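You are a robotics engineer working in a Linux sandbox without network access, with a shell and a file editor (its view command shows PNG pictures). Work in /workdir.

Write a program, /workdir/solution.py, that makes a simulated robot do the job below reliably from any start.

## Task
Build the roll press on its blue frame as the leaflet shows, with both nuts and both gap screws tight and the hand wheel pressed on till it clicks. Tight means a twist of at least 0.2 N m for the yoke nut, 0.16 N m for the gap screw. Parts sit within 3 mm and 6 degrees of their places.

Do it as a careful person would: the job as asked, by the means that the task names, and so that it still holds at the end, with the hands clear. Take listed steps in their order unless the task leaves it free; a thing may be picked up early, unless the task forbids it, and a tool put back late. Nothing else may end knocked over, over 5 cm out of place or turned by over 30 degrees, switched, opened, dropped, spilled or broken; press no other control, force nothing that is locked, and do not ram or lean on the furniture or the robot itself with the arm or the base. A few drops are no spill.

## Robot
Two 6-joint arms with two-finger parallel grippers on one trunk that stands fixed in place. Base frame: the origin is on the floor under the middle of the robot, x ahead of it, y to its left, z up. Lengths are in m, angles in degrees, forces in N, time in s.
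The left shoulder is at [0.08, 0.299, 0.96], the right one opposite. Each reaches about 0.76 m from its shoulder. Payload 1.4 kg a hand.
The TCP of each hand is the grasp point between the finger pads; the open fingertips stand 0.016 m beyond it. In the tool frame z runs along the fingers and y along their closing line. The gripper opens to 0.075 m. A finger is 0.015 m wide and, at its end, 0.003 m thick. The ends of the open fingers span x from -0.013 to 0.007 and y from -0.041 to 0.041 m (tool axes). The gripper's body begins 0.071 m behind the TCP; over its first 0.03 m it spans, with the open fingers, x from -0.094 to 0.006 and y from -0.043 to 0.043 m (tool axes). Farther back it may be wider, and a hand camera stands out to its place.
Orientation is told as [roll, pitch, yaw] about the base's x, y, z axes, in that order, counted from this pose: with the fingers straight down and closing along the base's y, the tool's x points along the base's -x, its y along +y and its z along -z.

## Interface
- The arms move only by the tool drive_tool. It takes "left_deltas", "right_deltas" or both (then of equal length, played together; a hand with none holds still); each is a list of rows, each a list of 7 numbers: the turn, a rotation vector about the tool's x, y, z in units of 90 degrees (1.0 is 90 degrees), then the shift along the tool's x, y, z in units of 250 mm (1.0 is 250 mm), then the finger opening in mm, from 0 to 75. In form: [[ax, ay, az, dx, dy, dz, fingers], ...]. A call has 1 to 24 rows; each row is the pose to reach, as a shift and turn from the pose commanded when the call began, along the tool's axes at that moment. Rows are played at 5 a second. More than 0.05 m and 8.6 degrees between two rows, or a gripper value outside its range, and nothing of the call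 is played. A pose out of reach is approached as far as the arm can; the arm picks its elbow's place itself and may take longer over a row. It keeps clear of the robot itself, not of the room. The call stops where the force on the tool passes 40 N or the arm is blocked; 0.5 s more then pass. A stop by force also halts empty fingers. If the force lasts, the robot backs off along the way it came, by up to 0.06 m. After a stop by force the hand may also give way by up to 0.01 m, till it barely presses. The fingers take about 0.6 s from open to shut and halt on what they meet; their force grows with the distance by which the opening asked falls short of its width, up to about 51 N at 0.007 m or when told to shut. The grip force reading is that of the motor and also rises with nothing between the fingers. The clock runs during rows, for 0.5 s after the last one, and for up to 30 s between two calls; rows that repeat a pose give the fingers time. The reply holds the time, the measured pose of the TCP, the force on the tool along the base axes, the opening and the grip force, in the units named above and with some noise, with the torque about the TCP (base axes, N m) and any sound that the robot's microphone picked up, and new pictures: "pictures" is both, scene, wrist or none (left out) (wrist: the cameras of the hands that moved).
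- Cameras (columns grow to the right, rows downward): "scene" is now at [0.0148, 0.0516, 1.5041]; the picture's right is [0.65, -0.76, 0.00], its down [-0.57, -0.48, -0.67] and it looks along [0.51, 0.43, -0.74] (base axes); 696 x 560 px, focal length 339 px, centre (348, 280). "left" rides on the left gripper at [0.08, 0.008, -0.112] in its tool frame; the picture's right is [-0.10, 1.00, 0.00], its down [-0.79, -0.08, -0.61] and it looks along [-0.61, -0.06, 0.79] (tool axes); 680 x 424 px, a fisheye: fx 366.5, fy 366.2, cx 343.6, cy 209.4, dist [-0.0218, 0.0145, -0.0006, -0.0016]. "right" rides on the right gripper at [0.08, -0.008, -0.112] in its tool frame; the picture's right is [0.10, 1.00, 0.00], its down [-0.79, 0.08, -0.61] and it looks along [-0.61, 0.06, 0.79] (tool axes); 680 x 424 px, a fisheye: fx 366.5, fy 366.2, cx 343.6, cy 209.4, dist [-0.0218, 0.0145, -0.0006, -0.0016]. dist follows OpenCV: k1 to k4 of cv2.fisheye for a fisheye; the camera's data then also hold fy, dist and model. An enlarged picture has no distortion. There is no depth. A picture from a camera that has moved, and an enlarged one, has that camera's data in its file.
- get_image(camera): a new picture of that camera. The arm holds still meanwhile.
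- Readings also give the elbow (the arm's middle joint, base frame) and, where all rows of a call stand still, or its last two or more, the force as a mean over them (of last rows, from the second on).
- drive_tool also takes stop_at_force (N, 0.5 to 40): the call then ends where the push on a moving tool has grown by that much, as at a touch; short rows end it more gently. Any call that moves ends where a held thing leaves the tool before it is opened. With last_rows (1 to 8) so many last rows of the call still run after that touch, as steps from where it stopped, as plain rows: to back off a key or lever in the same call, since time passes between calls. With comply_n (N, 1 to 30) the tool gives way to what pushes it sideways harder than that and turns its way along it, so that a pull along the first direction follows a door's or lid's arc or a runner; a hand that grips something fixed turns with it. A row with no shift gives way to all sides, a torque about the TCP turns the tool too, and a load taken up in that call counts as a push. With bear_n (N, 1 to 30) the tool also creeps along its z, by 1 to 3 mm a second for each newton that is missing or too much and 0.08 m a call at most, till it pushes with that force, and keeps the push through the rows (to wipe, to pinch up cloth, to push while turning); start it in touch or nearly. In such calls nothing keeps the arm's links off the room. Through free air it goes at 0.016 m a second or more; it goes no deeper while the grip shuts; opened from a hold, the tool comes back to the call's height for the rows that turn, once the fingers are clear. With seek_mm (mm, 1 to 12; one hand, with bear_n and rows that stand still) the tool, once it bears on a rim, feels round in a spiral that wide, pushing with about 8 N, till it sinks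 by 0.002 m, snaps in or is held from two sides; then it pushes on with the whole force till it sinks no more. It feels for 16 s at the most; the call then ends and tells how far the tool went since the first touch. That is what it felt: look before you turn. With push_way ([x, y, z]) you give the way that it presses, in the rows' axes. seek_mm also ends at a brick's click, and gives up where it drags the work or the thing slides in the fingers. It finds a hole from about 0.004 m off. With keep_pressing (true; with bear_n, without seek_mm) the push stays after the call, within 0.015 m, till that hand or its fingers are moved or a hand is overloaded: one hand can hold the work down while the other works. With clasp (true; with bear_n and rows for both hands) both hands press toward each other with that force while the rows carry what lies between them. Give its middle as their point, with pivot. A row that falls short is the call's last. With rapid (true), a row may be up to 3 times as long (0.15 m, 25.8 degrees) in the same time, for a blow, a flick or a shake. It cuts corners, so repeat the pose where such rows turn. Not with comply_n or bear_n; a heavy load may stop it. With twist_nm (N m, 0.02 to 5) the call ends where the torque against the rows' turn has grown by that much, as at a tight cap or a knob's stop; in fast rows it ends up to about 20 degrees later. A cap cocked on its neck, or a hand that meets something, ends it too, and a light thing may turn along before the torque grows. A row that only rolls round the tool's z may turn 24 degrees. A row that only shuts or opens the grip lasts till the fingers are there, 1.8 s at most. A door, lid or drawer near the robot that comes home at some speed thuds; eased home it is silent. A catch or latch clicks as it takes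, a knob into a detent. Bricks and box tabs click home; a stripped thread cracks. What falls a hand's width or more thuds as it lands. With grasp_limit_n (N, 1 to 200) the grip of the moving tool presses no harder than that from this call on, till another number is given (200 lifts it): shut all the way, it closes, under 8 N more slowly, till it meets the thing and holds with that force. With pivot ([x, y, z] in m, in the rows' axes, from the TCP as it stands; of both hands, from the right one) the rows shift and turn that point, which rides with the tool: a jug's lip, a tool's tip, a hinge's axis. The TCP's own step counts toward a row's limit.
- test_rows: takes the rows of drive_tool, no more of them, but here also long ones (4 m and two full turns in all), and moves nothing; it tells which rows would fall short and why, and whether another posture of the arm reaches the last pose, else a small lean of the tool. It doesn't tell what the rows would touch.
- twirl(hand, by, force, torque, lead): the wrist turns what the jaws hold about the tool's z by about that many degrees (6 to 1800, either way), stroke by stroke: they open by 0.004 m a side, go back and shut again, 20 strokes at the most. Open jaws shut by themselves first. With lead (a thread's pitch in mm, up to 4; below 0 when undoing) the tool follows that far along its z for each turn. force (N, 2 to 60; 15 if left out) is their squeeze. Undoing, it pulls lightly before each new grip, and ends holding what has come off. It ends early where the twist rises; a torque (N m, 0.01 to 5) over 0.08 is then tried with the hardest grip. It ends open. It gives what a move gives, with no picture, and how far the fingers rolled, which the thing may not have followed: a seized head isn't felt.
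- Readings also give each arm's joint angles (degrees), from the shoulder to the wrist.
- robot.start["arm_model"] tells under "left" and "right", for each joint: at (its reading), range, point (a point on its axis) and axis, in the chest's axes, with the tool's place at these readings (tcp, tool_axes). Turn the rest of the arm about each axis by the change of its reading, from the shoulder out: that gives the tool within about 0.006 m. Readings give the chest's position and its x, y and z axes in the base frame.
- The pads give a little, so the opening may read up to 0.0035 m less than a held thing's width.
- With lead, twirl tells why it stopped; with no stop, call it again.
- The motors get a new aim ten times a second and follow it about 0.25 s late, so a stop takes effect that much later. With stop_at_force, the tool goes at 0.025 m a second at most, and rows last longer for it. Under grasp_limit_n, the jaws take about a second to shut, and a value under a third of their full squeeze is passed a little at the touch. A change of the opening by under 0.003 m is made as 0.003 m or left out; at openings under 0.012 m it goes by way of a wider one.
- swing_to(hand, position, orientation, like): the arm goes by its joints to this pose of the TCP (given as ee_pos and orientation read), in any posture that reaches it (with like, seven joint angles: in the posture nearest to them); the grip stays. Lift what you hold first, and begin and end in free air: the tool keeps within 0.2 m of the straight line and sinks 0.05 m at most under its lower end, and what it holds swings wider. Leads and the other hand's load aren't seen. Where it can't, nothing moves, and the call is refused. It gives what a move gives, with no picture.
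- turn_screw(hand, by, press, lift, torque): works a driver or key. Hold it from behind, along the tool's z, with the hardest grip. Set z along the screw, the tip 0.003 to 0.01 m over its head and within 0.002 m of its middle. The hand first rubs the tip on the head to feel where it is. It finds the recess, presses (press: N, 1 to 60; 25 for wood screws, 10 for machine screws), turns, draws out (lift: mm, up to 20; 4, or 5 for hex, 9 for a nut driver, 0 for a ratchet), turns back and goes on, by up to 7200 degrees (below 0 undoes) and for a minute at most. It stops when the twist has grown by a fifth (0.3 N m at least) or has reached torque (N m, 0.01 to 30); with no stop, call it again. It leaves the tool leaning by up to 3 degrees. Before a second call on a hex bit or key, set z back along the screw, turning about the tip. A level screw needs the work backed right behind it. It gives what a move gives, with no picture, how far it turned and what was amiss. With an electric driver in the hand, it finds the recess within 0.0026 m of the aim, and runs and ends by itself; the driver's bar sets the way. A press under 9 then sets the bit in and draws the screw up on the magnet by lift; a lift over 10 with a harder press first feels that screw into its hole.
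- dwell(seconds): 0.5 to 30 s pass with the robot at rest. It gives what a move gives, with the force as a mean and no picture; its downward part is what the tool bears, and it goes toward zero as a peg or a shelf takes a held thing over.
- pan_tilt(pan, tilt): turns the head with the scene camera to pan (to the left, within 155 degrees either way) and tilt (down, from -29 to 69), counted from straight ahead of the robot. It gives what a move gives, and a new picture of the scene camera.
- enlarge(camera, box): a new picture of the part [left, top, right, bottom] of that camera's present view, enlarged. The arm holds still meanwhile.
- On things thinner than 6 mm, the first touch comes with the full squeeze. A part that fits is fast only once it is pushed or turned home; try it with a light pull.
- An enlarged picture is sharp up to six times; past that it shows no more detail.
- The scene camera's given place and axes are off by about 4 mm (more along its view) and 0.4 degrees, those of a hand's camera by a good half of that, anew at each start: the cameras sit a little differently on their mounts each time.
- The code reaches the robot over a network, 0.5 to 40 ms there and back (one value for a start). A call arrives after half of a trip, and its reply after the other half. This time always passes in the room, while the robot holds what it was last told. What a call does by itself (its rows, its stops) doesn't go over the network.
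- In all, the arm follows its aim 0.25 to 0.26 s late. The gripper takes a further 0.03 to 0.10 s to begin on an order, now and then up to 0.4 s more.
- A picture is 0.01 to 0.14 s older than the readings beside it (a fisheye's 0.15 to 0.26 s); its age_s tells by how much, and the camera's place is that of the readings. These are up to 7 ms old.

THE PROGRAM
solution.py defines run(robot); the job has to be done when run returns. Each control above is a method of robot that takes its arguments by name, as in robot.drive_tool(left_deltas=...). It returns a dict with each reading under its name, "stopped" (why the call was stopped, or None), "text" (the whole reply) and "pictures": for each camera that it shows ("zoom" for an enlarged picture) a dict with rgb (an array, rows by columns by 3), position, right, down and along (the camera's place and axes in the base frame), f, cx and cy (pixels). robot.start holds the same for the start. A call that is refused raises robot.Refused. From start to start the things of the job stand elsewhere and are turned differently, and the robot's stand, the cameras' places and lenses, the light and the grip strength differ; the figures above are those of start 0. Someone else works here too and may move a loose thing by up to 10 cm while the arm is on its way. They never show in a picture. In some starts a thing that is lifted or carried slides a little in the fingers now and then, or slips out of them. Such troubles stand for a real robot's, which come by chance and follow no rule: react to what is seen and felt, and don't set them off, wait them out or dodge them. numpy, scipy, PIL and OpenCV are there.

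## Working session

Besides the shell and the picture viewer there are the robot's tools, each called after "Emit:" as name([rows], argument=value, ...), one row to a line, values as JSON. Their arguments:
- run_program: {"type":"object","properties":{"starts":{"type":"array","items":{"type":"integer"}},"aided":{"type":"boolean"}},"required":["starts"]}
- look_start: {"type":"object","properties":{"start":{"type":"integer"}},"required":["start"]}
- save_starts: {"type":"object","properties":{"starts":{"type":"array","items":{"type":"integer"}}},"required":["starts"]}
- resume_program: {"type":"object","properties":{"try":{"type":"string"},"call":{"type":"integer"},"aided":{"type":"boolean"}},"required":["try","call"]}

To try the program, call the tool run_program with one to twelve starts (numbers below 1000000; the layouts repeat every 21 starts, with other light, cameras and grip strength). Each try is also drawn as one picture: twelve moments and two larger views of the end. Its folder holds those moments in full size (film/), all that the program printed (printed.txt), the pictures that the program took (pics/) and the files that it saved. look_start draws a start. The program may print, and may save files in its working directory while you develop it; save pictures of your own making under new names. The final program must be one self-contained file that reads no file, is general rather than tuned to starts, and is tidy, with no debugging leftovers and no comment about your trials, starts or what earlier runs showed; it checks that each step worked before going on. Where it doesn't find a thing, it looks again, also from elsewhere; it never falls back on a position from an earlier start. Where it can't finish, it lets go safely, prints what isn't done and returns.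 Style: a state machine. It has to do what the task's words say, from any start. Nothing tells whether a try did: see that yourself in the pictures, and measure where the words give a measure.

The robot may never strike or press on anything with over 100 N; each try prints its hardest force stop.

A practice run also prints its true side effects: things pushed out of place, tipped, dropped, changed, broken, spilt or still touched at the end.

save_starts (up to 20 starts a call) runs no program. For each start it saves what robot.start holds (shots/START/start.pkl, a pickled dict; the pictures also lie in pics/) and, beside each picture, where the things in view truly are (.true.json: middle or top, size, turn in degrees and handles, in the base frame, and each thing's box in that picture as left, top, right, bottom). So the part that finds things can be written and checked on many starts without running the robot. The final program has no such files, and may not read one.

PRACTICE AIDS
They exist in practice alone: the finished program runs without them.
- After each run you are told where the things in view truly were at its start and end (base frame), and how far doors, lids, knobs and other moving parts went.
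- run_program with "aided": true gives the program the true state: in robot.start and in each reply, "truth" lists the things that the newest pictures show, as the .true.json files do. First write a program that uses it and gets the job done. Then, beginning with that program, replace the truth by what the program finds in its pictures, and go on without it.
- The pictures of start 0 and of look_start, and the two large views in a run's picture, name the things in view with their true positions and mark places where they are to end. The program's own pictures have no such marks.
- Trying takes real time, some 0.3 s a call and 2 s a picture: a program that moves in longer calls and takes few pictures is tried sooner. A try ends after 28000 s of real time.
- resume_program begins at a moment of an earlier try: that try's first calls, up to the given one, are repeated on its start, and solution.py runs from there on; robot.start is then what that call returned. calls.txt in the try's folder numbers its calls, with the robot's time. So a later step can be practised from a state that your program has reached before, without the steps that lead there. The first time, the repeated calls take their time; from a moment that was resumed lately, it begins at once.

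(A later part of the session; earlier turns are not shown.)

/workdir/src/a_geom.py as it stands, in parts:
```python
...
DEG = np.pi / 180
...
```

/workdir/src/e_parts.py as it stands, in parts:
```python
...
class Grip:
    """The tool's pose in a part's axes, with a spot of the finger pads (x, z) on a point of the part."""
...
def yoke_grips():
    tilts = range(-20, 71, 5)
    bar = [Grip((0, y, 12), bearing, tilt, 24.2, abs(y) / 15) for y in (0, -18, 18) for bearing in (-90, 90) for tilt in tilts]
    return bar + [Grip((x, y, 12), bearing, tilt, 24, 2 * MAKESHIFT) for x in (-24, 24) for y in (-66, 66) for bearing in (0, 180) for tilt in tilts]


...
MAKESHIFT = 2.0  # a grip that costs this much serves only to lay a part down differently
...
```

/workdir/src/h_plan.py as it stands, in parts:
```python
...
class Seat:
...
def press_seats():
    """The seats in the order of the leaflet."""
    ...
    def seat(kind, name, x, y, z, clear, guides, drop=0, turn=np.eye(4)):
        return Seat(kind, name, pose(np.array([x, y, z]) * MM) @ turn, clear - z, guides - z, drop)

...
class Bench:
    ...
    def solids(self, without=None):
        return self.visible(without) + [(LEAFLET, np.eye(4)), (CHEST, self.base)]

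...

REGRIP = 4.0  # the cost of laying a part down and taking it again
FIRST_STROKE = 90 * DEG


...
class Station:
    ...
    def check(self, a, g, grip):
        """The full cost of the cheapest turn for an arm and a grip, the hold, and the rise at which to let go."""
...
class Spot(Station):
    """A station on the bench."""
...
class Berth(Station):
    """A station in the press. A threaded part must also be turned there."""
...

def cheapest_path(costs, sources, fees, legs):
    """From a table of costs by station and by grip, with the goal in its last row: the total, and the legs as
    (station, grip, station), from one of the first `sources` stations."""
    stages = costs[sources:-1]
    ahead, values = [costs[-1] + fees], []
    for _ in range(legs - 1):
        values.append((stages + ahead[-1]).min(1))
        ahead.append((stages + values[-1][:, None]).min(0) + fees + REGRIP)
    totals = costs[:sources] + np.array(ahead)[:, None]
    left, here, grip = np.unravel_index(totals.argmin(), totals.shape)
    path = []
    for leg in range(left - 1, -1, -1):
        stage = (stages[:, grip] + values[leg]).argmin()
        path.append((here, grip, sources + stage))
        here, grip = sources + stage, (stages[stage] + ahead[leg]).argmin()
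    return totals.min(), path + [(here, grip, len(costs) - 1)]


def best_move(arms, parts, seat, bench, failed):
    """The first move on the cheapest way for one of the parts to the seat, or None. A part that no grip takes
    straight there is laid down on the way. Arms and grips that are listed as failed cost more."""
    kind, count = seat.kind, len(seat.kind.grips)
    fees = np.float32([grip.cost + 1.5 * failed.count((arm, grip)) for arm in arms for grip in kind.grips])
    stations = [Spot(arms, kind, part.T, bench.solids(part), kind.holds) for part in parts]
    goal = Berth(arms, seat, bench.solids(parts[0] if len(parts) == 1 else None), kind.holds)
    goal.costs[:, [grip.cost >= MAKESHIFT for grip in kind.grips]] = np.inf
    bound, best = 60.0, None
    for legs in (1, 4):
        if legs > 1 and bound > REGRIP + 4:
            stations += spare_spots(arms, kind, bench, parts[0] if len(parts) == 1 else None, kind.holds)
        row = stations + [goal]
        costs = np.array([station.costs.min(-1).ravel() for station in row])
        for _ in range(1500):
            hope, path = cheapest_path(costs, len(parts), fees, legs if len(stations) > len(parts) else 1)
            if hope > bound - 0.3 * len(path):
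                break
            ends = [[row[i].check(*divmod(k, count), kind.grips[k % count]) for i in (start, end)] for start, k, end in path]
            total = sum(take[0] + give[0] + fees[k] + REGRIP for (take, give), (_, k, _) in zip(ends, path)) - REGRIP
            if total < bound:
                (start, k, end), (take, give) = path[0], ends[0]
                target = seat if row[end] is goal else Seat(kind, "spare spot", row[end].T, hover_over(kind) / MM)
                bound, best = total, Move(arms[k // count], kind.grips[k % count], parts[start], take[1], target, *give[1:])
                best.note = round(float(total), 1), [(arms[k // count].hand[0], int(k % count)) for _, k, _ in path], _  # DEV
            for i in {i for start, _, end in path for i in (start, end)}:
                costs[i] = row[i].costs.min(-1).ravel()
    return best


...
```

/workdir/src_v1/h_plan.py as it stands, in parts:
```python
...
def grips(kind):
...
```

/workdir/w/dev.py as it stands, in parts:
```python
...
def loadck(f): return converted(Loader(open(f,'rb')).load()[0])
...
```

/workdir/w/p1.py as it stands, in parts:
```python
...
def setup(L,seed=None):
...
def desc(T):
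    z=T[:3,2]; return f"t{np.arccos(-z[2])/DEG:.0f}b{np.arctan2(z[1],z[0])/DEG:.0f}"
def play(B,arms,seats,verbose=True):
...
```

```bash
cd /workdir; cat src_v1/h_plan.py | sed -n 1,200p
```

```text
# ---------------------------------------------------------------- planning

class Seat:
    """A place in the press. Counted back along `way`: where the part meets its guides, and how high it may be let go."""

    def __init__(self, kind, name, at, entry, drop, way=-EZ):
        self.kind, self.name, self.T = kind, name, pose(np.array(at) * MM)
        self.entry, self.drop, self.way = entry * MM, drop * MM, way

    def at(self, rise):
        return shifted(self.T, -rise * self.way)


def press_seats():
    lower, upper = SILL_TOP + HALF_HIGH, SILL_TOP + HALF_HIGH + DOUBLE_HIGH
    yoke_top, screw_tip = POST_TOP + YOKE_HIGH, upper + HALF_HIGH

    def pair(kind, z, entry, drop, x=0.0):
        return [Seat(kind, f"{name} {kind}", (-side * x, side * STAND_Y, z), entry, drop) for name, side in SIDE.items()]

    return [*pair("lower half", SILL_TOP, POST_TOP - SILL_TOP, 45),
            Seat("lower roll", "lower roll", (0, 0, lower), 7, 0),
            *pair("double", lower, POST_TOP - lower, 28),
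            Seat("upper roll", "upper roll", (0, 0, upper), 7, 0),
            *pair("upper half", upper, POST_TOP - upper, 13),
            Seat("yoke", "yoke", (0, 0, POST_TOP), STUD_TOP - POST_TOP, 5),
            *pair("nut", yoke_top, STUD_TOP - yoke_top, 0, STUD_X),
            *pair("screw", screw_tip, yoke_top - screw_tip, 0),
            Seat("table", "rear table", (BLOCK_X, 0, BLOCK_TOP), PEG_TOP - BLOCK_TOP, 5),
            Seat("table", "front table", (-BLOCK_X, 0, BLOCK_TOP), PEG_TOP - BLOCK_TOP, 5),
            Seat("wheel", "hand wheel", (0, -81.5 - HUB_END, upper), SHAFT_END - 81.5, 0, EY)]


THREADED = ("nut", "screw")


def resting_pose(kind, T):
    """The pose T, set level on the bench or on the part's stand."""
    level = shifted(footing(T), LOOKS[kind].height * EZ)
    return level @ pose(R=rot(pose_step(level, T)[4] * EY)) if kind == "wheel" else level


class Part:
    """A loose part on the bench."""

    def __init__(self, kind, T):
        self.kind, self.shape = kind, SHAPES[kind]
        self.T = resting_pose(kind, T @ pose(R=rot(np.pi * EZ)) if kind == "yoke" and T[0, 0] < 0 else T)


class Grip:
    """The tool's pose in a part's axes, with a spot of the finger pads (x, z) on a point of the part."""

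    def __init__(self, point, bearing, tilt, width, cost=0.0, pad=(0, 8)):
        self.T = pose(np.array(point) * MM, tool_axes(tilt * DEG, bearing * DEG)) @ pose((-pad[0] * MM, 0, -pad[1] * MM))
        self.width, self.cost = width * MM, cost + 3 * (max(0, tilt - 20) / 35) ** 2 + max(0, 10 - tilt) / 30
        self.wide = min(self.width + 14 * MM, 75 * MM)
        self.loose = self.width + 6 * MM


def grips(kind):
    tilts = range(-20, 71, 5)
    if kind in ("lower half", "upper half", "double"):
        top = DOUBLE_HIGH if kind == "double" else HALF_HIGH
        spots = [(0, -5, 0), (-6, -4.5, 0.2), (-11, -3.5, 0.6), (-9, 0, 1.0)]
        return [Grip((x, 0, top + z), 0, tilt, 25, cost) for x, z, cost in spots for tilt in tilts]
    if kind in ("lower roll", "upper roll"):
        return [Grip((0, 8, 0), b, tilt, 32.8, abs(tilt) / 60, (-3, 4)) for b in (-90, 90) for tilt in range(-10, 41, 10)]
    if kind == "yoke":
        arms = [Grip((x, y, 12), b, tilt, 24, 3) for x in (-27, 27) for y in (-66, 66) for b in (0, 180) for tilt in tilts]
        return arms + [Grip((0, 0, 12), b, tilt, 24.2) for b in (-90, 90) for tilt in tilts]
    if kind == "nut":
        return [Grip((0, 0, 13.5), 0, tilt, 23.2, pad=(1, 10)) for tilt in tilts]
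    if kind == "screw":
        return [Grip((0, 0, 46), 0, tilt, 30.2) for tilt in tilts]
    if kind == "table":
        spots = [(0, 32, 0), (-9, 33, 0.3), (9, 33, 0.3), (-16, 35, 1), (15, 37, 1)]
        across = [Grip((0, y, 32), 90, tilt, 41.8, 1.5) for y in (0, -18) for tilt in tilts]
        return [Grip((x, 0, z), 0, tilt, 54, cost) for x, z, cost in spots for tilt in tilts] + across
    return [Grip((0, 7, 0), b, tilt, 60.8, 1.5 - b * tilt / 3600, (-3, 4)) for b in (-90, 90) for tilt in range(0, 51, 10)]


def likenesses(kind):
    """The turns that leave a part as it is."""
    if kind in ("nut", "screw"):
        return [pose(R=rot(a * DEG * EZ)) for a in range(0, 360, 10)]
    if kind in ("lower roll", "upper roll", "wheel"):
        return [pose(R=rot(a * DEG * EY)) for a in range(-90, 91, 5)]
    return [pose(R=rot(a * DEG * EZ)) for a in ([0] if kind == "yoke" else [0, 180])]


def gap(shape, T, solids, cap=6 * MM):
    """The least distance between a shape and the solids, up to `cap`."""
    least = cap
    for other, place in solids:
        D = inv(place) @ T
        if norm(apply(D, shape.middle) - other.middle) < shape.size + other.size + cap:
            least = min(least, other.distance(apply(D, shape.skin), cap), shape.distance(apply(inv(D), other.cloud), cap))
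    return least


def lowest(shape, T):
    return apply(T, shape.cloud)[:, 2].min()


def strain(arm, poses):
    """The cost of standing in these poses; inf if one is out of reach."""
    room = min(arm.solve(T)[1] for T in poses)
    return np.inf if room < 0 else 2 * max(0, 1 - room / (15 * DEG)) ** 2


def crowding(least):
    return np.inf if least < 1.5 * MM else 3 * max(0, 1 - least / (6 * MM)) ** 2


def hover_over(kind):
    """How far the hand rises from a grip until the part, or the fingers, are clear."""
    return {"screw": 40, "wheel": 55, "table": 35, "yoke": 30}.get(kind, 38) * MM


def bench_cost(arm, grip, T, kind, solids, bound):
    """The cost of coming down on a part on the bench with the tool at T."""
    hand = hand_shape(arm.hand, grip.wide)
    cost = strain(arm, [T, shifted(T, hover_over(kind) * EZ)]) + 2 * abs(T[2, 1]) ** 2
    least = lowest(hand, T) + 2 * MM
    for rise in (0, 12, 25, 40):
        if cost + crowding(least) < bound:
            least = min(least, gap(hand, shifted(T, rise * MM * EZ), solids))
    return cost + crowding(least)


def seat_cost(arm, grip, seat, held, solids, bound):
    """The cost of bringing a part to its seat with the tool at `held` in its axes, and the rise at which to let go."""
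    hand = hand_shape(arm.hand, grip.loose)
    cost = strain(arm, [seat.at(rise) @ held for rise in (seat.drop, approach_rise(seat))]) + 2 * abs(held[2, 1]) ** 2
    least, best = 6 * MM, (np.inf, 0.0)
    rises = np.r_[np.arange(approach_rise(seat), seat.drop, -15 * MM), np.linspace(seat.drop, 0, 1 + int(seat.drop / (2.4 * MM)))]
    for rise in rises:
        if cost + crowding(least) >= min(bound, best[0]):
            break
        least = min(least, gap(hand, seat.at(rise) @ held, solids))
        if rise <= seat.drop:
            best = min(best, (cost + crowding(least) + 2 * rise / max(seat.drop, MM), rise))
    return best


def sweep(arm, seat, grip, solids):
    """The widest range of bearings over which a grip can turn a threaded part, on all its way down."""
    hand = hand_shape(arm.hand, grip.loose)
    best, run = [0.0], []
    for bearing in np.arange(-180, 180, 5) * DEG:
        poses = [seat.at(rise) @ pose(R=rot(bearing * EZ)) @ grip.T for rise in (0, approach_rise(seat))]
        free = min(arm.solve(T)[1] for T in poses) > 8 * DEG and min(gap(hand, T, solids) for T in poses) > 3 * MM
        run = run + [bearing] if free else []
        best = max(best, run, key=len)
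    return best[0], best[-1]


def approach_rise(seat):
    """The rise from which a part comes straight to its seat."""
    top = {"lower roll": STUD_TOP + 16, "upper roll": STUD_TOP + 16, "yoke": STUD_TOP + 20, "table": 55}.get(seat.kind, STUD_TOP + 8) * MM
    return seat.entry + 10 * MM if seat.kind == "wheel" else top - seat.T[2, 3]


class Plan:
    """Which arm takes which part with which grip; `take` and `give` are the tool's poses in part and seat axes."""

    def __init__(self, cost, arm, part, grip, take, seat, give, release):
        self.cost, self.arm, self.part, self.grip, self.take = cost, arm, part, grip, take
        self.seat, self.give, self.release = seat, give, release


def best_plan(arms, parts, seat, solids_without):
    """The cheapest way to bring one of the parts to the seat, or None. `solids_without(part)` lists the obstacles."""
    best, bound = None, 14.0
    turns = likenesses(seat.kind)
    for arm in arms:
        for grip in sorted(grips(seat.kind), key=lambda g: g.cost):
            holds = [turn @ grip.T for turn in turns]
            takes = [(strain(arm, [part.T @ h]), i, j) for i, part in enumerate(parts) for j, h in enumerate(holds)]
            gives = [(strain(arm, [seat.at(seat.entry) @ h]) + 2 * h[2, 1] ** 2, j) for j, h in enumerate(holds)]
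            there, give, release = bound - grip.cost - min(takes)[0], None, 0.0
            if seat.kind in THREADED and min(gives)[0] < there:
                low, high = sweep(arm, seat, grip, solids_without(None))
                gives, there, give = [], max(0, 400 * DEG / (high - low + DEG) - 5), pose(R=rot(high * EZ)) @ grip.T
            for least, j in sorted(gives):
                if least < there:
                    cost, rise = seat_cost(arm, grip, seat, holds[j], solids_without(parts[min(takes)[1]]), there)
                    if cost < there:
                        there, give, release = cost, holds[j], rise
            for least, i, j in sorted(takes) if give is not None else []:
                if grip.cost + there + least < bound:
                    solids = solids_without(None)
                    cost = grip.cost + there + bench_cost(arm, grip, parts[i].T @ holds[j], seat.kind, solids, bound - grip.cost - there)
                    if cost < bound:
                        best, bound = Plan(cost, arm, parts[i], grip, holds[j], seat, give, release), cost
    return best


class Winding:
```

```bash
cd /workdir; export OMP_NUM_THREADS=1; cat > w/t60.py <<'EOF'
exec(open('/workdir/w/p1.py').read().split("if __name__")[0])
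B,arms=setup(1,1); seats=press_seats()
for s in seats[:8]:
    B.press.append((s.kind.shape,s.T))
B.parts=[p for p in B.parts if p.kind not in (HALF,DOUBLE)+ROLLS]
p=[p for p in B.parts if p.kind is YOKE][0]; print(p.T)
st=Spot(arms,YOKE,p.T,B.solids(p),YOKE.holds); print(st.costs.shape,np.isfinite(st.costs).sum((1,2)))
g=Berth(arms,seats[8],B.solids(p),YOKE.holds); print(np.isfinite(g.costs).sum((1,2)))
both=np.isfinite(st.costs)&np.isfinite(g.costs)
for a,k,t in np.argwhere(both)[:60]:
    if YOKE.grips[k].cost<2: print(a,k,desc(YOKE.grips[k].T),st.check(a,k,YOKE.grips[k])[0],g.check(a,k,YOKE.grips[k])[0])
EOF
python3 w/t60.py
```

```text
[[ 0.98  0.19 -0.    0.04]
 [-0.19  0.98  0.    0.25]
 [ 0.   -0.    1.    0.  ]
 [ 0.    0.    0.    1.  ]]
(2, 266, 1) [26  0]
[24 29]
```

```bash
cd /workdir; grep -h "plan yoke" runs/0{29,30,31,32,35}*/notes.txt /dev/null 2>/dev/null | head -20; grep -l "plan yoke" runs/*/notes.txt | tr '\n' ' '; for f in $(grep -l "plan yoke" runs/*/notes.txt); do echo $f; grep -A3 "found yoke" $f | head -1;  grep -A22 "plan yoke" $f | grep -E "held|check|TROUBLE" | head -4; done | cut -c1-150 | tail -50
```

```text
[257 411s] plan yoke left 3.6 [-0.03  0.07  0.02] [ 0.42  0.   -0.91] 0.0
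[288 459s] plan yoke left 3.4 [-0.03  0.07  0.02] [ 0.42  0.   -0.91] 0.0
[301 485s] plan yoke left 5.0 [-0.03  0.07  0.02] [ 0.71  0.   -0.71] 0.0
[316 492s] plan yoke left 4.1 [-0.03  0.07  0.02] [ 0.57  0.   -0.82] 0.0
[310 484s] plan yoke left 4.5 [-0.03  0.07  0.02] [ 0.64  0.   -0.77] 0.0
[340 513s] plan yoke left 3.5 [-0.03  0.07  0.02] [ 0.42  0.   -0.91] 0.0
runs/022_start12/notes.txt runs/035_start102/notes.txt runs/035_start107/notes.txt runs/035_start110/notes.txt runs/035_start111/notes.txt runs/035_start112/notes.txt runs/035_start115/notes.txt runs/022_start12/notes.txt
[12 4s] found yoke [0.1  0.28 0.  ] 1 0.87
[342 526s] held 0.69 [-0.69  0.69 -0.82  0.56  0.36 -0.06]
runs/035_start102/notes.txt
[12 5s] found yoke [ 0.06  0.24 -0.  ] -170 0.84
[274 441s] held 0.76 [-1.8   0.23 -2.47  0.85 -0.16 -0.08]
runs/035_start107/notes.txt
[12 4s] found yoke [0.01 0.3  0.  ] -14 0.9
[302 486s] held 0.8 [-0.48  0.34 -0.84  0.72  0.77 -0.14]
runs/035_start110/notes.txt
[12 4s] found yoke [ 0.13  0.16 -0.  ] 174 0.82
[318 520s] held 0.08 [-1.07  0.9  -3.76  0.95 -0.1  -0.29]
runs/035_start111/notes.txt
[12 4s] found yoke [ 0.13  0.14 -0.  ] 179 0.78
[333 527s] held 0.64 [ 1.02  1.19 -2.    0.76  0.09 -0.01]
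runs/035_start112/notes.txt
[12 4s] found yoke [0.13 0.27 0.  ] -2 0.85
[327 515s] held 0.74 [-0.16  0.3  -0.3   0.28 -0.23  0.05]
runs/035_start115/notes.txt
[12 4s] found yoke [0.06 0.26 0.  ] 21 0.9
[354 540s] held 0.76 [ 0.18  0.45 -0.52  0.5  -0.02 -0.04]
```

```bash
cd /workdir; export OMP_NUM_THREADS=1; ls runs/035_start110 | tail -32 | tr '\n' ' '; sed -n '/plan yoke/,$p' runs/035_start110/notes.txt | head -30 | cut -c1-170; cat w/k.py
```

```text
k0301_upperhalf.pkl k0306_yoke.pkl k0309_yoke.pkl k0317_frame.pkl k0318_yoke.pkl k0323_frame.pkl k0330_frame.pkl k0337_frame.pkl k0347_frame.pkl k0354_frame.pkl k0361_frame.pkl k0371_frame.pkl k0378_frame.pkl k0385_frame.pkl k0395_frame.pkl k0402_frame.pkl k0409_frame.pkl k0419_frame.pkl k0426_frame.pkl k0433_frame.pkl k0443_frame.pkl k0450_frame.pkl k0457_frame.pkl k0467_frame.pkl k0474_frame.pkl k0481_frame.pkl log.pkl notes.txt pics printed.txt s0043_scene.jpg solution.py [301 485s] plan yoke left 5.0 [-0.03  0.07  0.02] [ 0.71  0.   -0.71] 0.0
[301 485s] == pick yoke
[306 502s] KEYS {'0.96 times; it has an f, cx and cy of its own': ''}
[306 502s]   locate 0.8 [-0.36  4.27 -2.12  0.38 -0.13  0.42] chi 4.9
[306 502s] part yoke 0.8 [-0.04  2.45 -0.04  0.17 -0.1   0.33]
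[309 506s] KEYS {'1.11 times; it has an f, cx and cy of its own': ''}
[309 506s]   locate 0.76 [-0.79 -2.88 -0.5   0.16 -0.11 -0.15] chi 1.6
[309 506s] part yoke 0.76 [-0.59 -1.9  -0.06  0.09 -0.08 -0.09]
[313 510s]   settled 4 4.8 [-4.61 -0.55 -5.45  0.74  0.29  0.54]
[314 512s] width 23.8 24.0
[315 514s] == carry yoke
[316 520s] weight [-0.9 -0.2 -4.7]
[317 520s] KEYS {'1.12 times; it has an f, cx and cy of its own': ''}
[317 520s]   locate 0.62 [ 2.01  3.07 -0.38 -0.06  0.04  0.35] chi 3.8
[318 520s] KEYS {'1.34 times; it has an f, cx and cy of its own': ''}
[318 520s] held 0.08 [-1.07  0.9  -3.76  0.95 -0.1  -0.29]
[321 524s]   settled 3 1.38 [-0.44  1.93 -0.06  0.62  0.47 -0.06]
[321 524s] == insert yoke
[323 526s] KEYS {'1.09 times; it has an f, cx and cy of its own': ''}
[323 526s]   locate 0.67 [-1.19 -1.06 -0.25  0.04  0.03 -0.05] chi 2.6
[329 533s]   settled 6 4.79 [ -1.48   0.25 -13.61   0.51   0.47  -0.06]
[330 533s] KEYS {'1.08 times; it has an f, cx and cy of its own': ''}
[330 533s]   locate 0.54 [-0.21  0.2  -0.29  0.02  0.05  0.05] chi 1.5
[336 540s]   settled 6 5.12 [ -2.06  -0.03 -14.15   0.38   0.63  -0.05]
[337 540s] KEYS {'1.06 times; it has an f, cx and cy of its own': ''}
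[337 540s]   locate 0.62 [ 0.39  0.84 -0.39  0.04  0.01  0.09] chi 4.1
[343 548s]   settled 6 5.06 [ -1.92   0.63 -14.44   0.45   0.59  -0.11]
[344 549s] dive [ 2.83 -0.8  40.42 -0.36 -0.54  0.15] -25.399 [-10.2    3.71   5.1 ]
[345 550s] dive [ 2.69 -0.81 40.39 -0.38 -0.47  0.18] -25.166 [-9.6  3.   4.8]
[346 551s] dive [ 2.31 -0.53 39.6  -0.25 -0.23  0.2 ] -25.995 [-9.4  2.6  7.3]
"""k.py cols scale RUN:n,n ...  -> draws kept fits (prior in red, fit in green)"""
exec(open('/workdir/w/dev.py').read())
cols,scale=int(sys.argv[1]),float(sys.argv[2]); ims=[]; names=[]
for a in sys.argv[3:]:
    run,ns=a.split(':')
    for n in ns.split(','):
        for f in sorted(glob.glob(f'/workdir/runs/{run}/k{int(n):04d}_*.pkl')):
            shape,T,info,v,bl,search,fit=loadkept(f)
            im=(255*(v.rgb/255)**.8).astype(np.uint8)[:,:,::-1].copy()
            for P,col in ((T,(0,0,255)),(fit.T,(0,255,0))):
                for q in seen_edges(shape,P,v,bl)[1]: cv2.circle(im,(int(q[0]*16),int(q[1]*16)),14,col,-1,cv2.LINE_AA,4)
            im=cv2.resize(im[::-1,::-1] if v.told[2,3]<1.4 else im,None,fx=scale*600/im.shape[0],fy=scale*600/im.shape[0],interpolation=cv2.INTER_AREA)
            cv2.putText(im,f"{run[-3:]} {os.path.basename(f)[1:-4]} {fit.share:.2f}",(3,14),0,.5,(0,255,255),1); ims.append(im)
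h=max(i.shape[0] for i in ims); w=max(i.shape[1] for i in ims)
ims=[cv2.copyMakeBorder(i,0,h-i.shape[0],0,w-i.shape[1],0) for i in ims]; ims+=[ims[0]*0]*(-len(ims)%cols)
cv2.imwrite('/workdir/w/m1.png',np.vstack([np.hstack(ims[i:i+cols]) for i in range(0,len(ims),cols)]))
```

```bash
cd /workdir; export OMP_NUM_THREADS=1; python3 w/k.py 3 0.7 035_start110:309,317,318 035_start111:333 035_start102:274 035_start112:327
```

```text
(no output)
```

View /workdir/w/m1.png

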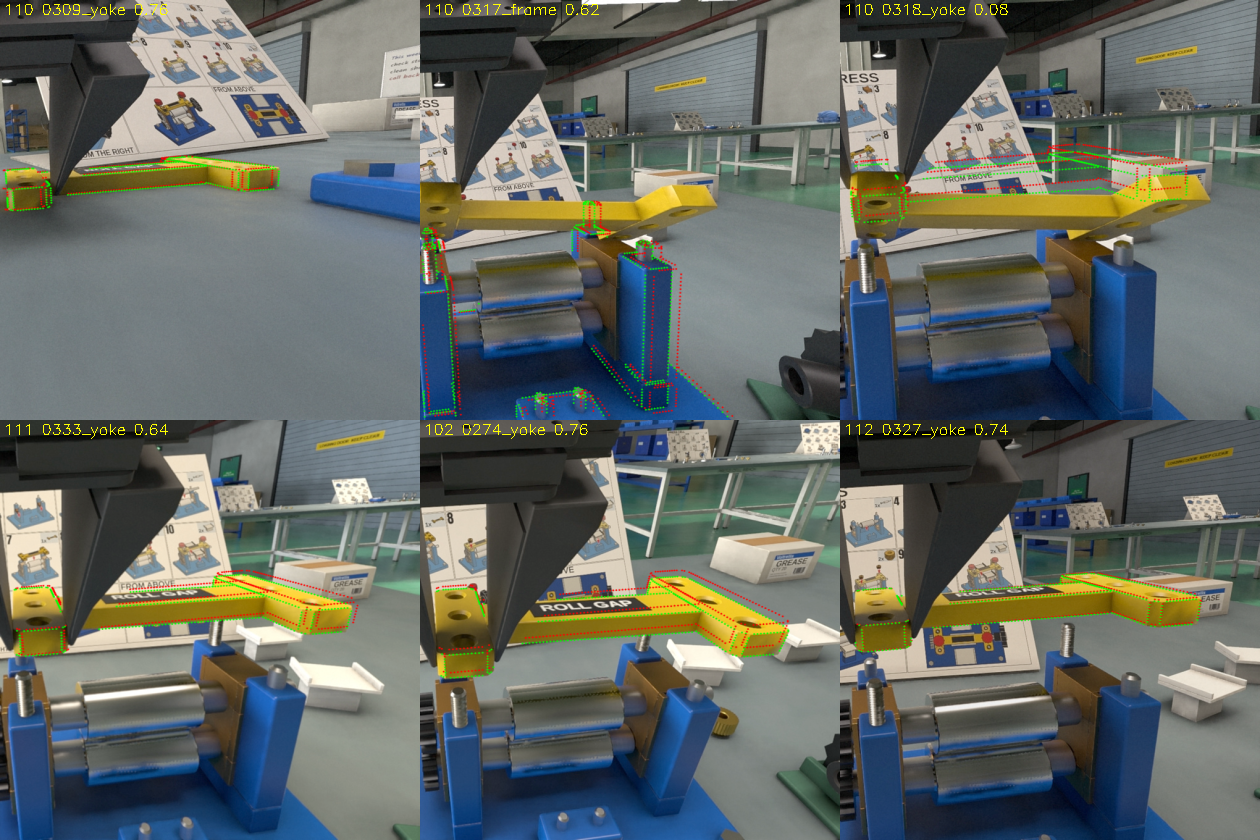

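```bash
cd /workdir; export OMP_NUM_THREADS=1; cat w/t50.py; python3 w/t50.py 035_start110 305 314 | cut -c1-220
```

```text
exec(open('/workdir/w/dev.py').read())
L=pickle.load(open(f'/workdir/runs/{sys.argv[1]}/log.pkl','rb'))
a,b=int(sys.argv[2]),int(sys.argv[3])
for e in L:
    if a<=e['n']<=b and e['tag']=='follow':
        r=e['route']; 
        print(e['n'],len(r),'want',((r[-1]-r[0])/DEG).round(2),'got',((e['angles']-r[0])/DEG).round(2),'F',e['wrench'][:3].round(0))
    if e['n']==a and e['tag']=='follow': print('q',e['q']/DEG, 'trims',e['trims']/DEG)
305 32 want [ 90.16  58.55 -44.19 -43.14  -1.55   2.88] got [ 90.68  58.47 -42.63 -44.25  -2.09   3.36] F [-0. -0. -1.]
q [ 5.39 68.21 52.11 16.11 88.22  3.11] trims [[ 0.21 -0.01 -0.14  0.03  0.3   0.3 ]
 [-0.06 -0.39 -0.74 -0.18  0.   -0.22]]
307 3 want [-0.79  0.04 -1.01  0.57  0.8  -0.52] got [-0.72 -0.02 -0.52  0.4   0.99 -0.69] F [ 1.  0. -1.]
308 4 want [-0.07  3.37 -0.09 -3.54 -0.2   0.17] got [-0.16  3.61 -0.35 -3.76 -0.21  0.18] F [ 1.  0. -0.]
310 2 want [ 0.    0.   -0.37  1.   -1.23  0.08] got [ 0.    0.03 -1.16  1.28 -0.88  0.03] F [ 1. -0. -0.]
311 2 want [ 0.    0.    0.6   0.   -0.36  0.  ] got [ 0.    0.02  0.01 -0.04 -0.22 -0.02] F [ 0.  0. -1.]
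312 2 want [ 0.    0.    0.59  0.   -0.12  0.09] got [ 0.    0.05  0.76  0.07 -0.3   0.21] F [-3.  1.  0.]
313 2 want [ 0.    0.   -0.26  0.    0.16 -0.15] got [ 0.    0.07 -1.24  0.02  0.38 -0.29] F [-2.  1.  0.]
```

```bash
cd /workdir; export OMP_NUM_THREADS=1
python3 - <<'EOF'
import re
s=open('src/e_parts.py').read()
s=s.replace("""    return bar + [Grip((x, y, 12), bearing, tilt, 24, 2 * MAKESHIFT) for x in (-24, 24) for y in (-66, 66) for bearing in (0, 180) for tilt in tilts]""",
"""    return bar + [Grip((x, y, 12), bearing, tilt, 24, 1.5) for x in (-26, 26) for y in (-66, 66) for bearing in (0, 180) for tilt in tilts]""")
open('src/e_parts.py','w').write(s)
EOF
grep -hE "plan |winding" runs/0{27,28,29,30,31,32}*/notes.txt | cut -c1-150; python3 w/p1.py 0 1 2 3 4 5 7 8
```

```text
[543 924s] winding left [ 0.77  0.   -0.64] -85.0 40.0
[569 965s] plan right nut right 3.6 [-0.    0.01  0.02] [ 0.32  0.69 -0.64] 0.0
[601 1017s] winding right [ 0.87  0.   -0.5 ] -30.0 75.0
[658 0s] plan left screw right 5.5 [-0.01  0.    0.05] [ 0.43  0.75 -0.5 ] 0.0
[683 1194s] winding left [ 0.64  0.   -0.77] -55.0 20.0
[748 1352s] plan right screw right 2.5 [-0.01  0.    0.05] [ 0.49  0.59 -0.64] 0.0
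[791 1406s] winding right [ 0.77  0.   -0.64] -25.0 50.0
0 6 lring:l c0.4 t10b21>t10b0 r4 | rring:l c8.3 t20b86>t20b30 r0 VIA[-135. -190.][('l', 699), ('l', 29)] | rring:l c0.7 t10b-60>t10b0 r15 | lroll:l c1.6 t27b-121>t20b-90 r0 | lring:l c0.2 t10b8>t10b0 r2 | rring:l c0.0 t15b23>t15b0 r0 | uroll:l c0.2 t10b-80>t10b-90 r0 | lring:l c2.9 t15b-11>t15b0 r12 | rring:l c1.4 t20b5>t20b0 r2 | yyoke:l c0.1 t10b-87>t10b-90 r0 | l nut:l c0.1 t15b-128>t15b0 r0 | r nut:l c0.4 t30b-22>t30b6 r0 | lcrew:l c0.9 t35b-55>t35b42 r0 | rcrew:l c2.1 t45b-61>t45b42 r0 | rable:l c4.8 t36b-1>t36b0 r0 | fable:l c7.3 t40b-66>t40b-90 r0 VIA[-165. -295.][('l', 249), ('l', 60)] | fable:l c0.8 t30b0>t30b0 r0 | hheel:l c0.2 t10b-56>t10b-90 r0
1 2 lring:l c1.8 t35b-19>t35b0 r22 | rring:r c1.3 t35b-14>t35b0 r11 | lroll:l c0.8 t20b-75>t36b-36 r0 | lring:l c1.1 t35b12>t35b0 r5 | rring:r c0.6 t35b-8>t35b0 r0 | uroll:l c3.0 t20b-75>t31b-42 r0 | lring:l c3.8 t35b-3>t35b0 r13 | rring:r c1.9 t35b-6>t35b0 r4 | yyoke:l c2.2 t30b-11>t30b0 r0 | l nut:l c1.1 t35b-92>t35b18 r0 | r nut:r c2.5 t50b72>t50b66 r0 | lcrew:r c7.8 t65b81>t65b84 r0 | rcrew:r c3.9 t50b75>t50b66 r0 | rable:NONE(1s) | fable:r c0.6 t35b-21>t35b0 r0 | hheel:r c0.3 t30b89>t32b70 r0
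2 2 lring:l c2.1 t40b3>t40b0 r19 | rring:r c1.3 t30b8>t30b0 r8 | lroll:l c0.9 t20b-88>t36b-36 r0 | lring:l c1.4 t40b-10>t40b0 r5 | rring:r c0.6 t35b14>t35b0 r0 | uroll:l c6.4 t10b-88>t11b-90 r0 VIA[-165.   26.][('l', 2), ('r', 11)] | uroll:r c2.3 t39b90>t43b70 r0 | lring:l c5.2 t45b-17>t45b0 r13 | rring:r c1.8 t30b6>t30b0 r4 | yyoke:l c2.5 t35b-14>t35b0 r0 | l nut:r c3.1 t55b-84>t55b78 r0 | r nut:r c2.1 t45b-16>t45b66 r0 | lcrew:r c5.8 t60b-63>t60b78 r0 | rcrew:r c3.9 t50b-81>t50b66 r0 | rable:NONE(1s) | fable:r c1.0 t40b-28>t40b0 r0 | hheel:r c0.6 t0b55>t12b-0 r0
3 1 lring:l c1.8 t30b5>t30b0 r19 | rring:r c0.8 t25b-0>t25b0 r11 | lroll:l c0.7 t10b-99>t31b-19 r0 | lring:l c0.9 t35b-20>t35b0 r5 | rring:r c0.2 t25b-9>t25b0 r0 | uroll:l c1.8 t30b-99>t35b-62 r0 | lring:r c4.9 t45b25>t45b0 r13 | rring:r c1.5 t25b-23>t25b0 r2 | yyoke:l c3.0 t40b-7>t40b0 r0 | l nut:r c1.6 t45b89>t45b84 r0 | r nut:r c0.6 t35b92>t35b66 r0 | lcrew:r c4.5 t55b-92>t55b84 r0 | rcrew:r c1.6 t40b-92>t40b54 r0 | rable:r c5.7 t44b-24>t44b0 r0 | fable:r c2.6 t50b38>t50b0 r0 | hheel:r c0.4 t30b110>t30b90 r0
4 3 lring:l c1.5 t30b3>t30b0 r22 | rring:r c1.3 t35b20>t35b0 r11 | lroll:l c0.7 t20b-81>t31b-42 r0 | lring:l c0.6 t30b-22>t30b0 r5 | rring:r c0.8 t35b19>t35b0 r0 | uroll:l c1.3 t30b-80>t35b-62 r0 | lring:l c4.1 t40b-34>t40b0 r12 | rring:r c1.9 t35b18>t35b0 r4 | yyoke:l c2.3 t30b10>t30b0 r0 | l nut:l c3.2 t55b-59>t55b0 r0 | r nut:r c2.6 t50b-51>t50b66 r0 | lcrew:r c7.4 t45b57>t28b30 r0 VIA[-143.  -12.][('r', 27), ('l', 46)] | lcrew:l c2.3 t23b30>t50b36 r0 | rcrew:r c3.9 t50b-75>t50b66 r0 | rable:r c11.3 t20b10>t20b0 r0 VIA[-165.  -25.][('r', 24), ('l', 213)] | rable:l c7.3 t48b0>t48b0 r2 | fable:r c1.8 t45b5>t45b0 r0 | hheel:r c0.3 t30b102>t32b70 r0
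5 3 lring:l c1.5 t30b39>t30b0 r22 | rring:r c1.0 t30b-1>t30b0 r11 | lroll:l c0.7 t10b-92>t31b-19 r0 | lring:l c0.7 t30b-8>t30b0 r5 | rring:r c0.2 t30b-11>t30b0 r0 | uroll:l c1.4 t20b-92>t27b-50 r0 | lring:l c4.3 t40b-13>t40b0 r12 | rring:r c1.6 t30b6>t30b0 r4 | yyoke:l c3.1 t40b-6>t40b0 r0 | l nut:r c2.5 t50b84>t50b84 r0 | r nut:r c1.1 t40b86>t40b66 r0 | lcrew:r c5.2 t60b70>t60b78 r0 | rcrew:r c2.5 t45b70>t45b54 r0 | rable:r c13.1 t45b20>t45b0 r0 VIA[-165. -235.][('r', 63), ('r', 212)] | rable:r c6.9 t47b0>t47b0 r0 | fable:r c4.1 t55b7>t55b0 r0 | hheel:r c0.3 t30b58>t31b80 r0
7 3 lring:l c1.6 t30b-5>t30b0 r22 | rring:r c1.3 t30b-35>t30b0 r8 | lroll:l c0.7 t20b-97>t31b-42 r0 | lring:l c0.9 t35b-10>t35b0 r5 | rring:r c0.6 t35b-12>t35b0 r0 | uroll:l c1.4 t30b-97>t35b-62 r0 | lring:l c5.0 t45b-2>t45b0 r13 | rring:r c1.7 t30b32>t30b0 r4 | yyoke:l c3.5 t45b-1>t45b0 r0 | l nut:l c1.6 t45b-51>t45b6 r0 | r nut:r c2.5 t50b69>t50b66 r0 | lcrew:r c6.7 t65b75>t65b84 r0 | rcrew:r c3.9 t50b69>t50b66 r0 | rable:r c14.2 t40b16>t40b0 r0 VIA[-165.  -10.][('r', 28), ('l', 215)] | rable:l c9.2 t50b0>t50b0 r4 | fable:r c2.5 t50b-26>t50b0 r0 | hheel:r c0.4 t31b85>t32b70 r0
8 6 lring:l c0.5 t5b-7>t5b0 r8 | rring:l c6.7 t10b54>t10b-30 r0 VIA[-165. -220.][('l', 636), ('l', 31)] | rring:l c0.7 t10b-120>t10b0 r15 | lroll:l c5.3 t12b180>t1b15 r0 VIA[-146. -219.][('l', 7), ('l', 3)] | lroll:l c0.3 t21b15>t20b-90 r0 | lring:l c0.2 t10b24>t10b0 r2 | rring:l c0.0 t10b-20>t10b0 r0 | uroll:l c0.6 t6b180>t6b0 r0 | lring:l c3.0 t15b-24>t15b0 r12 | rring:l c1.4 t20b-30>t20b0 r2 | yyoke:l c1.4 t10b65>t10b90 r0 | l nut:l c0.1 t15b-118>t15b0 r0 | r nut:l c0.2 t25b-84>t25b0 r0 | lcrew:l c1.4 t40b-80>t40b42 r0 | rcrew:l c2.8 t50b-62>t50b42 r0 | rable:l c7.0 t35b-60>t35b-90 r0 VIA[-180.  -40.][('l', 277), ('l', 111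)] | rable:l c0.7 t0b0>t0b0 r0 | fable:l c7.8 t45b-66>t45b-90 r0 VIA[-180.  -85.][('l', 279), ('l', 60)] | fable:l c0.8 t30b0>t30b0 r0 | hheel:l c4.6 t32b-97>t30b-90 r0 VIA[-180.  -86.][('l', 3), ('l', 1)] | hheel:l c0.2 t10b-90>t10b-90 r0
```

```bash
cd /workdir; export OMP_NUM_THREADS=1
python3 - <<'EOF'
s=open('src/h_plan.py').read()
s=s.replace('''REGRIP = 4.0  # the cost of laying a part down and taking it again
FIRST_STROKE = 90 * DEG
''','''FIRST_STROKE = 60 * DEG  # the least turn that the hand which brings a nut or screw must give it
''')
s=s.replace('''def cheapest_path(costs, sources, fees, legs):
    """From a table of costs by station and by grip, with the goal in its last row: the total, and the legs as
    (station, grip, station), from one of the first `sources` stations."""''','''def cheapest_path(costs, sources, fees, regrip, legs):
    """From a table of costs by station and by grip, with the goal in its last row: the total, and the legs as
    (station, grip, station), from one of the first `sources` stations. `regrip` is the cost of each further leg."""''')
s=s.replace("+ fees + REGRIP)","+ fees + regrip)")
s=s.replace("kind, count = seat.kind, len(seat.kind.grips)","kind, count, regrip = seat.kind, len(seat.kind.grips), 4 + 0.7 * seat.kind.weight")
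s=s.replace("bound > REGRIP + 4","bound > regrip + 4").replace("fees, legs if","fees, regrip, legs if").replace("fees[k] + REGRIP","fees[k] + regrip").replace("path)) - REGRIP","path)) - regrip")
open('src/h_plan.py','w').write(s)
EOF
cat > w/p2.py <<'EOF'
exec(open('/workdir/w/p1.py').read().split("if __name__")[0])
for n in sys.argv[1:]:
    f=sorted(glob.glob(f'/workdir/runs/035_start{n}/c*_choose.ck'))[0]
    J=loadck(f); t0=time.time()
    s=play(J.bench,J.arms,J.seats)
    print(n,int(n)%21,round(time.time()-t0),s,flush=True)
EOF
python3 w/p2.py 101 102 103 104 106 107 108 109 110 111 112 115
```

```text
Traceback (most recent call last):
  File "/workdir/w/p2.py", line 3, in <module>
    f=sorted(glob.glob(f'/workdir/runs/035_start{n}/c*_choose.ck'))[0]
      ~~~~~~~~~~~~~~~~~~~~~~~~~~~~~~~~~~~~~~~~~~~~~~~~~~~~~~~~~~~~~^^^
IndexError: list index out of range
```

```bash
cd /workdir; export OMP_NUM_THREADS=1; python3 w/p2.py 102 103 104 106 107 108 110 111 112 115 | sed 's/ring//g'
```

```text
102 18 2 l:l c1.5 t30b19>t30b0 r22 | r:r c1.1 t30b21>t30b0 r11 | lroll:l c0.7 t20b-54>t31b-42 r0 | l:l c0.8 t30b-18>t30b0 r2 | r:r c0.6 t35b2>t35b0 r0 | uroll:l c1.3 t30b-54>t35b-62 r0 | l:l c4.0 t35b-1>t35b0 r13 | r:r c1.6 t30b-9>t30b0 r4 | yyoke:l c2.2 t25b10>t25b0 r0 | l nut:r c1.7 t45b0>t45b66 r0 | r nut:r c1.2 t40b0>t40b48 r0 | lcrew:r c3.5 t55b-3>t55b60 r0 | rcrew:r c1.0 t35b27>t35b48 r0 | rable:r c9.5 t51b-2>t51b0 r6 | fable:r c1.5 t45b-16>t45b0 r0 | hheel:r c0.3 t30b90>t31b80 r0
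103 19 2 l:l c1.5 t30b10>t30b0 r22 | r:r c2.6 t35b28>t35b0 r22 | lroll:l c1.7 t16b-160>t31b-19 r0 | l:l c0.7 t30b8>t30b0 r2 | r:r c0.6 t35b-1>t35b0 r0 | uroll:l c3.4 t21b-126>t31b-42 r0 | l:l c4.1 t40b-13>t40b0 r12 | r:r c1.6 t30b21>t30b0 r4 | yyoke:l c2.2 t25b23>t25b0 r0 | l nut:r c1.7 t45b0>t45b66 r0 | r nut:r c1.2 t40b0>t40b48 r0 | lcrew:r c3.5 t55b54>t55b60 r0 | rcrew:r c1.0 t35b29>t35b48 r0 | rable:r c9.8 t51b28>t51b0 r6 | fable:r c1.8 t45b-30>t45b0 r0 | hheel:r c0.3 t30b77>t31b80 r0
104 20 2 l:l c1.5 t30b7>t30b0 r22 | r:r c1.6 t40b-7>t40b0 r8 | lroll:l c0.7 t20b-73>t31b-42 r0 | l:l c0.8 t30b-34>t30b0 r2 | r:r c0.6 t35b9>t35b0 r0 | uroll:l c1.3 t30b-73>t35b-62 r0 | l:l c3.7 t35b-13>t35b0 r13 | r:r c1.9 t35b26>t35b0 r4 | yyoke:l c2.2 t30b-6>t30b0 r0 | l nut:r c1.9 t45b0>t45b66 r0 | r nut:r c1.5 t40b0>t40b54 r0 | lcrew:r c3.5 t55b29>t55b60 r0 | rcrew:r c1.1 t40b-0>t40b42 r0 | rable:r c15.0 t50b-8>t50b90 r0 VIA[-180. -205.][('r', 64), ('l', 214)] | rable:l c8.1 t49b-90>t49b0 r3 | fable:r c6.1 t60b-23>t60b0 r0 | hheel:r c0.3 t30b99>t32b70 r0
106 1 2 l:l c1.8 t35b-18>t35b0 r22 | r:r c1.0 t30b-14>t30b0 r11 | lroll:l c0.7 t10b-75>t31b-19 r0 | l:l c0.9 t35b11>t35b0 r5 | r:r c0.6 t35b-7>t35b0 r0 | uroll:l c2.0 t30b-74>t35b-62 r0 | l:l c3.7 t35b-4>t35b0 r13 | r:r c1.6 t30b-7>t30b0 r4 | yyoke:l c2.2 t30b-11>t30b0 r0 | l nut:l c0.4 t30b-66>t30b0 r0 | r nut:r c1.2 t40b0>t40b48 r0 | lcrew:r c3.2 t50b3>t50b60 r0 | rcrew:r c0.7 t35b3>t35b42 r0 | rable:r c9.3 t50b-21>t50b0 r4 | fable:r c2.0 t45b9>t45b0 r0 | hheel:r c0.3 t30b92>t31b80 r0
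107 2 2 l:l c1.5 t30b3>t30b0 r22 | r:r c1.0 t30b8>t30b0 r11 | lroll:l c0.7 t20b-88>t31b-42 r0 | l:l c0.7 t30b-10>t30b0 r2 | r:r c0.6 t35b13>t35b0 r0 | uroll:l c1.3 t30b-88>t35b-62 r0 | l:l c4.4 t40b-18>t40b0 r12 | r:r c1.6 t30b5>t30b0 r4 | yyoke:l c2.0 t25b-14>t25b0 r0 | l nut:r c1.7 t45b0>t45b66 r0 | r nut:r c1.2 t40b0>t40b48 r0 | lcrew:r c3.4 t50b-2>t50b60 r0 | rcrew:r c1.0 t35b-2>t35b48 r0 | rable:r c9.3 t50b-28>t50b0 r4 | fable:r c0.6 t35b-2>t35b0 r0 | hheel:r c0.8 t10b124>t12b59 r0Traceback (most recent call last):
  File "/workdir/w/p2.py", line 5, in <module>
    s=play(J.bench,J.arms,J.seats)
  File "<string>", line 34, in play
  File "/workdir/src/h_plan.py", line 211, in best_move
    hope, path = cheapest_path(costs, len(parts), fees, regrip, legs if len(stations) > len(parts) else 1)
                 ~~~~~~~~~~~~~^^^^^^^^^^^^^^^^^^^^^^^^^^^^^^^^^^^^^^^^^^^^^^^^^^^^^^^^^^^^^^^^^^^^^^^^^^^^
  File "/workdir/src/h_plan.py", line 187, in cheapest_path
    left, here, grip = np.unravel_index(totals.argmin(), totals.shape)
                                        ~~~~~~~~~~~~~^^
ValueError: attempt to get argmin of an empty sequence
```

```bash
cd /workdir; cat w/t9.py; ls runs/013_start*/ | head -60 | tr '\n' ' '
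```

```text
exec(open('/workdir/w/dev.py').read())
import time
F=pickle.load(open('w/frames.pkl','rb'))
NAMES={'lower roll':'lower roll','long-ended upper roll':'upper roll','press yoke':'yoke','double bearing':'double','feed table':'table','yoke nut':'nut','gap screw':'screw','hand wheel':'wheel'}
def tkind(t): return NAMES.get(t['name']) or ('lower half' if t['tilt']<90 else 'upper half')
def scene(s):
    d=f'runs/013_start{s}/'
    V=[View(loadpic(d+f'tile{k}')) for k in range(8)]
    T=F[s%21]; sh,m=best_slide(V[5],[(FRAME,T)],[],40,2); T=slid(V[5],T,sh)
    fit=fit_pose(FRAME,T,spread(10,(.5,.5,2)),[V[5],V[1],V[6],V[2]],[],8)
    return [v.at(inv(fit.T)@v.told) for v in V],fit,pickle.load(open(d+'truth.pkl','rb'))
if __name__=='__main__':
  for s in map(int,sys.argv[1:]):
    V,fit,truth=scene(s); t0=time.time()
    D=detect(V,list(LOOKS),[(FRAME,np.eye(4),1*MM)])
    print(s,'frame',round(fit.share,2),'time',round(time.time()-t0,1),len(D))
    out=[]; used=set(); nt=0
    for k,f in D:
        c=apply(F[s%21]@f.T,SHAPES[k].middle); FT=F[s%21]; m=[t for t in truth if norm(c[:2]-t['centre'][:2])<.02]
        if m: used.add(id(m[0]))
        if (truth and not m) or (m and tkind(m[0])!=k) or "roll" in k or f.merit<.6 or 0 and tkind(m[0])!=k or "roll" in k or f.merit<.6: out.append(f"{k}:{f.merit:.2f}"+(('' if tkind(m[0])==k else '!WRONG ')+f"({norm(c-m[0]['centre'])*1000:.0f})" if m else f' ?{f.T[:2,3]}' if truth else ''))
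    print('  ',', '.join(out),'| missing',[tkind(t) for t in truth if id(t) not in used])
runs/013_start1/: cal_left0.pkl cal_left0.png cal_left1.pkl cal_left1.png cal_left2.pkl cal_left2.png cal_right0.pkl cal_right0.png cal_right1.pkl cal_right1.png cal_right2.pkl cal_right2.png calls.txt calz_left0.pkl calz_left0.png calz_left1.pkl calz_left1.png calz_left2.pkl calz_left2.png calz_right0.pkl calz_right0.png calz_right1.pkl calz_right1.png calz_right2.pkl calz_right2.png film film.png log.pkl pics printed.txt solution.py tile0.pkl tile0.png tile1.pkl tile1.png tile2.pkl tile2.png tile3.pkl tile3.png tile4.pkl tile4.png tile5.pkl tile5.png tile6.pkl tile6.png tile7.pkl tile7.png truth.pkl wide.pkl wide.png  runs/013_start2/: cal_left0.pkl cal_left0.png cal_left1.pkl cal_left1.png cal_left2.pkl cal_left2.png cal_right0.pkl 
```

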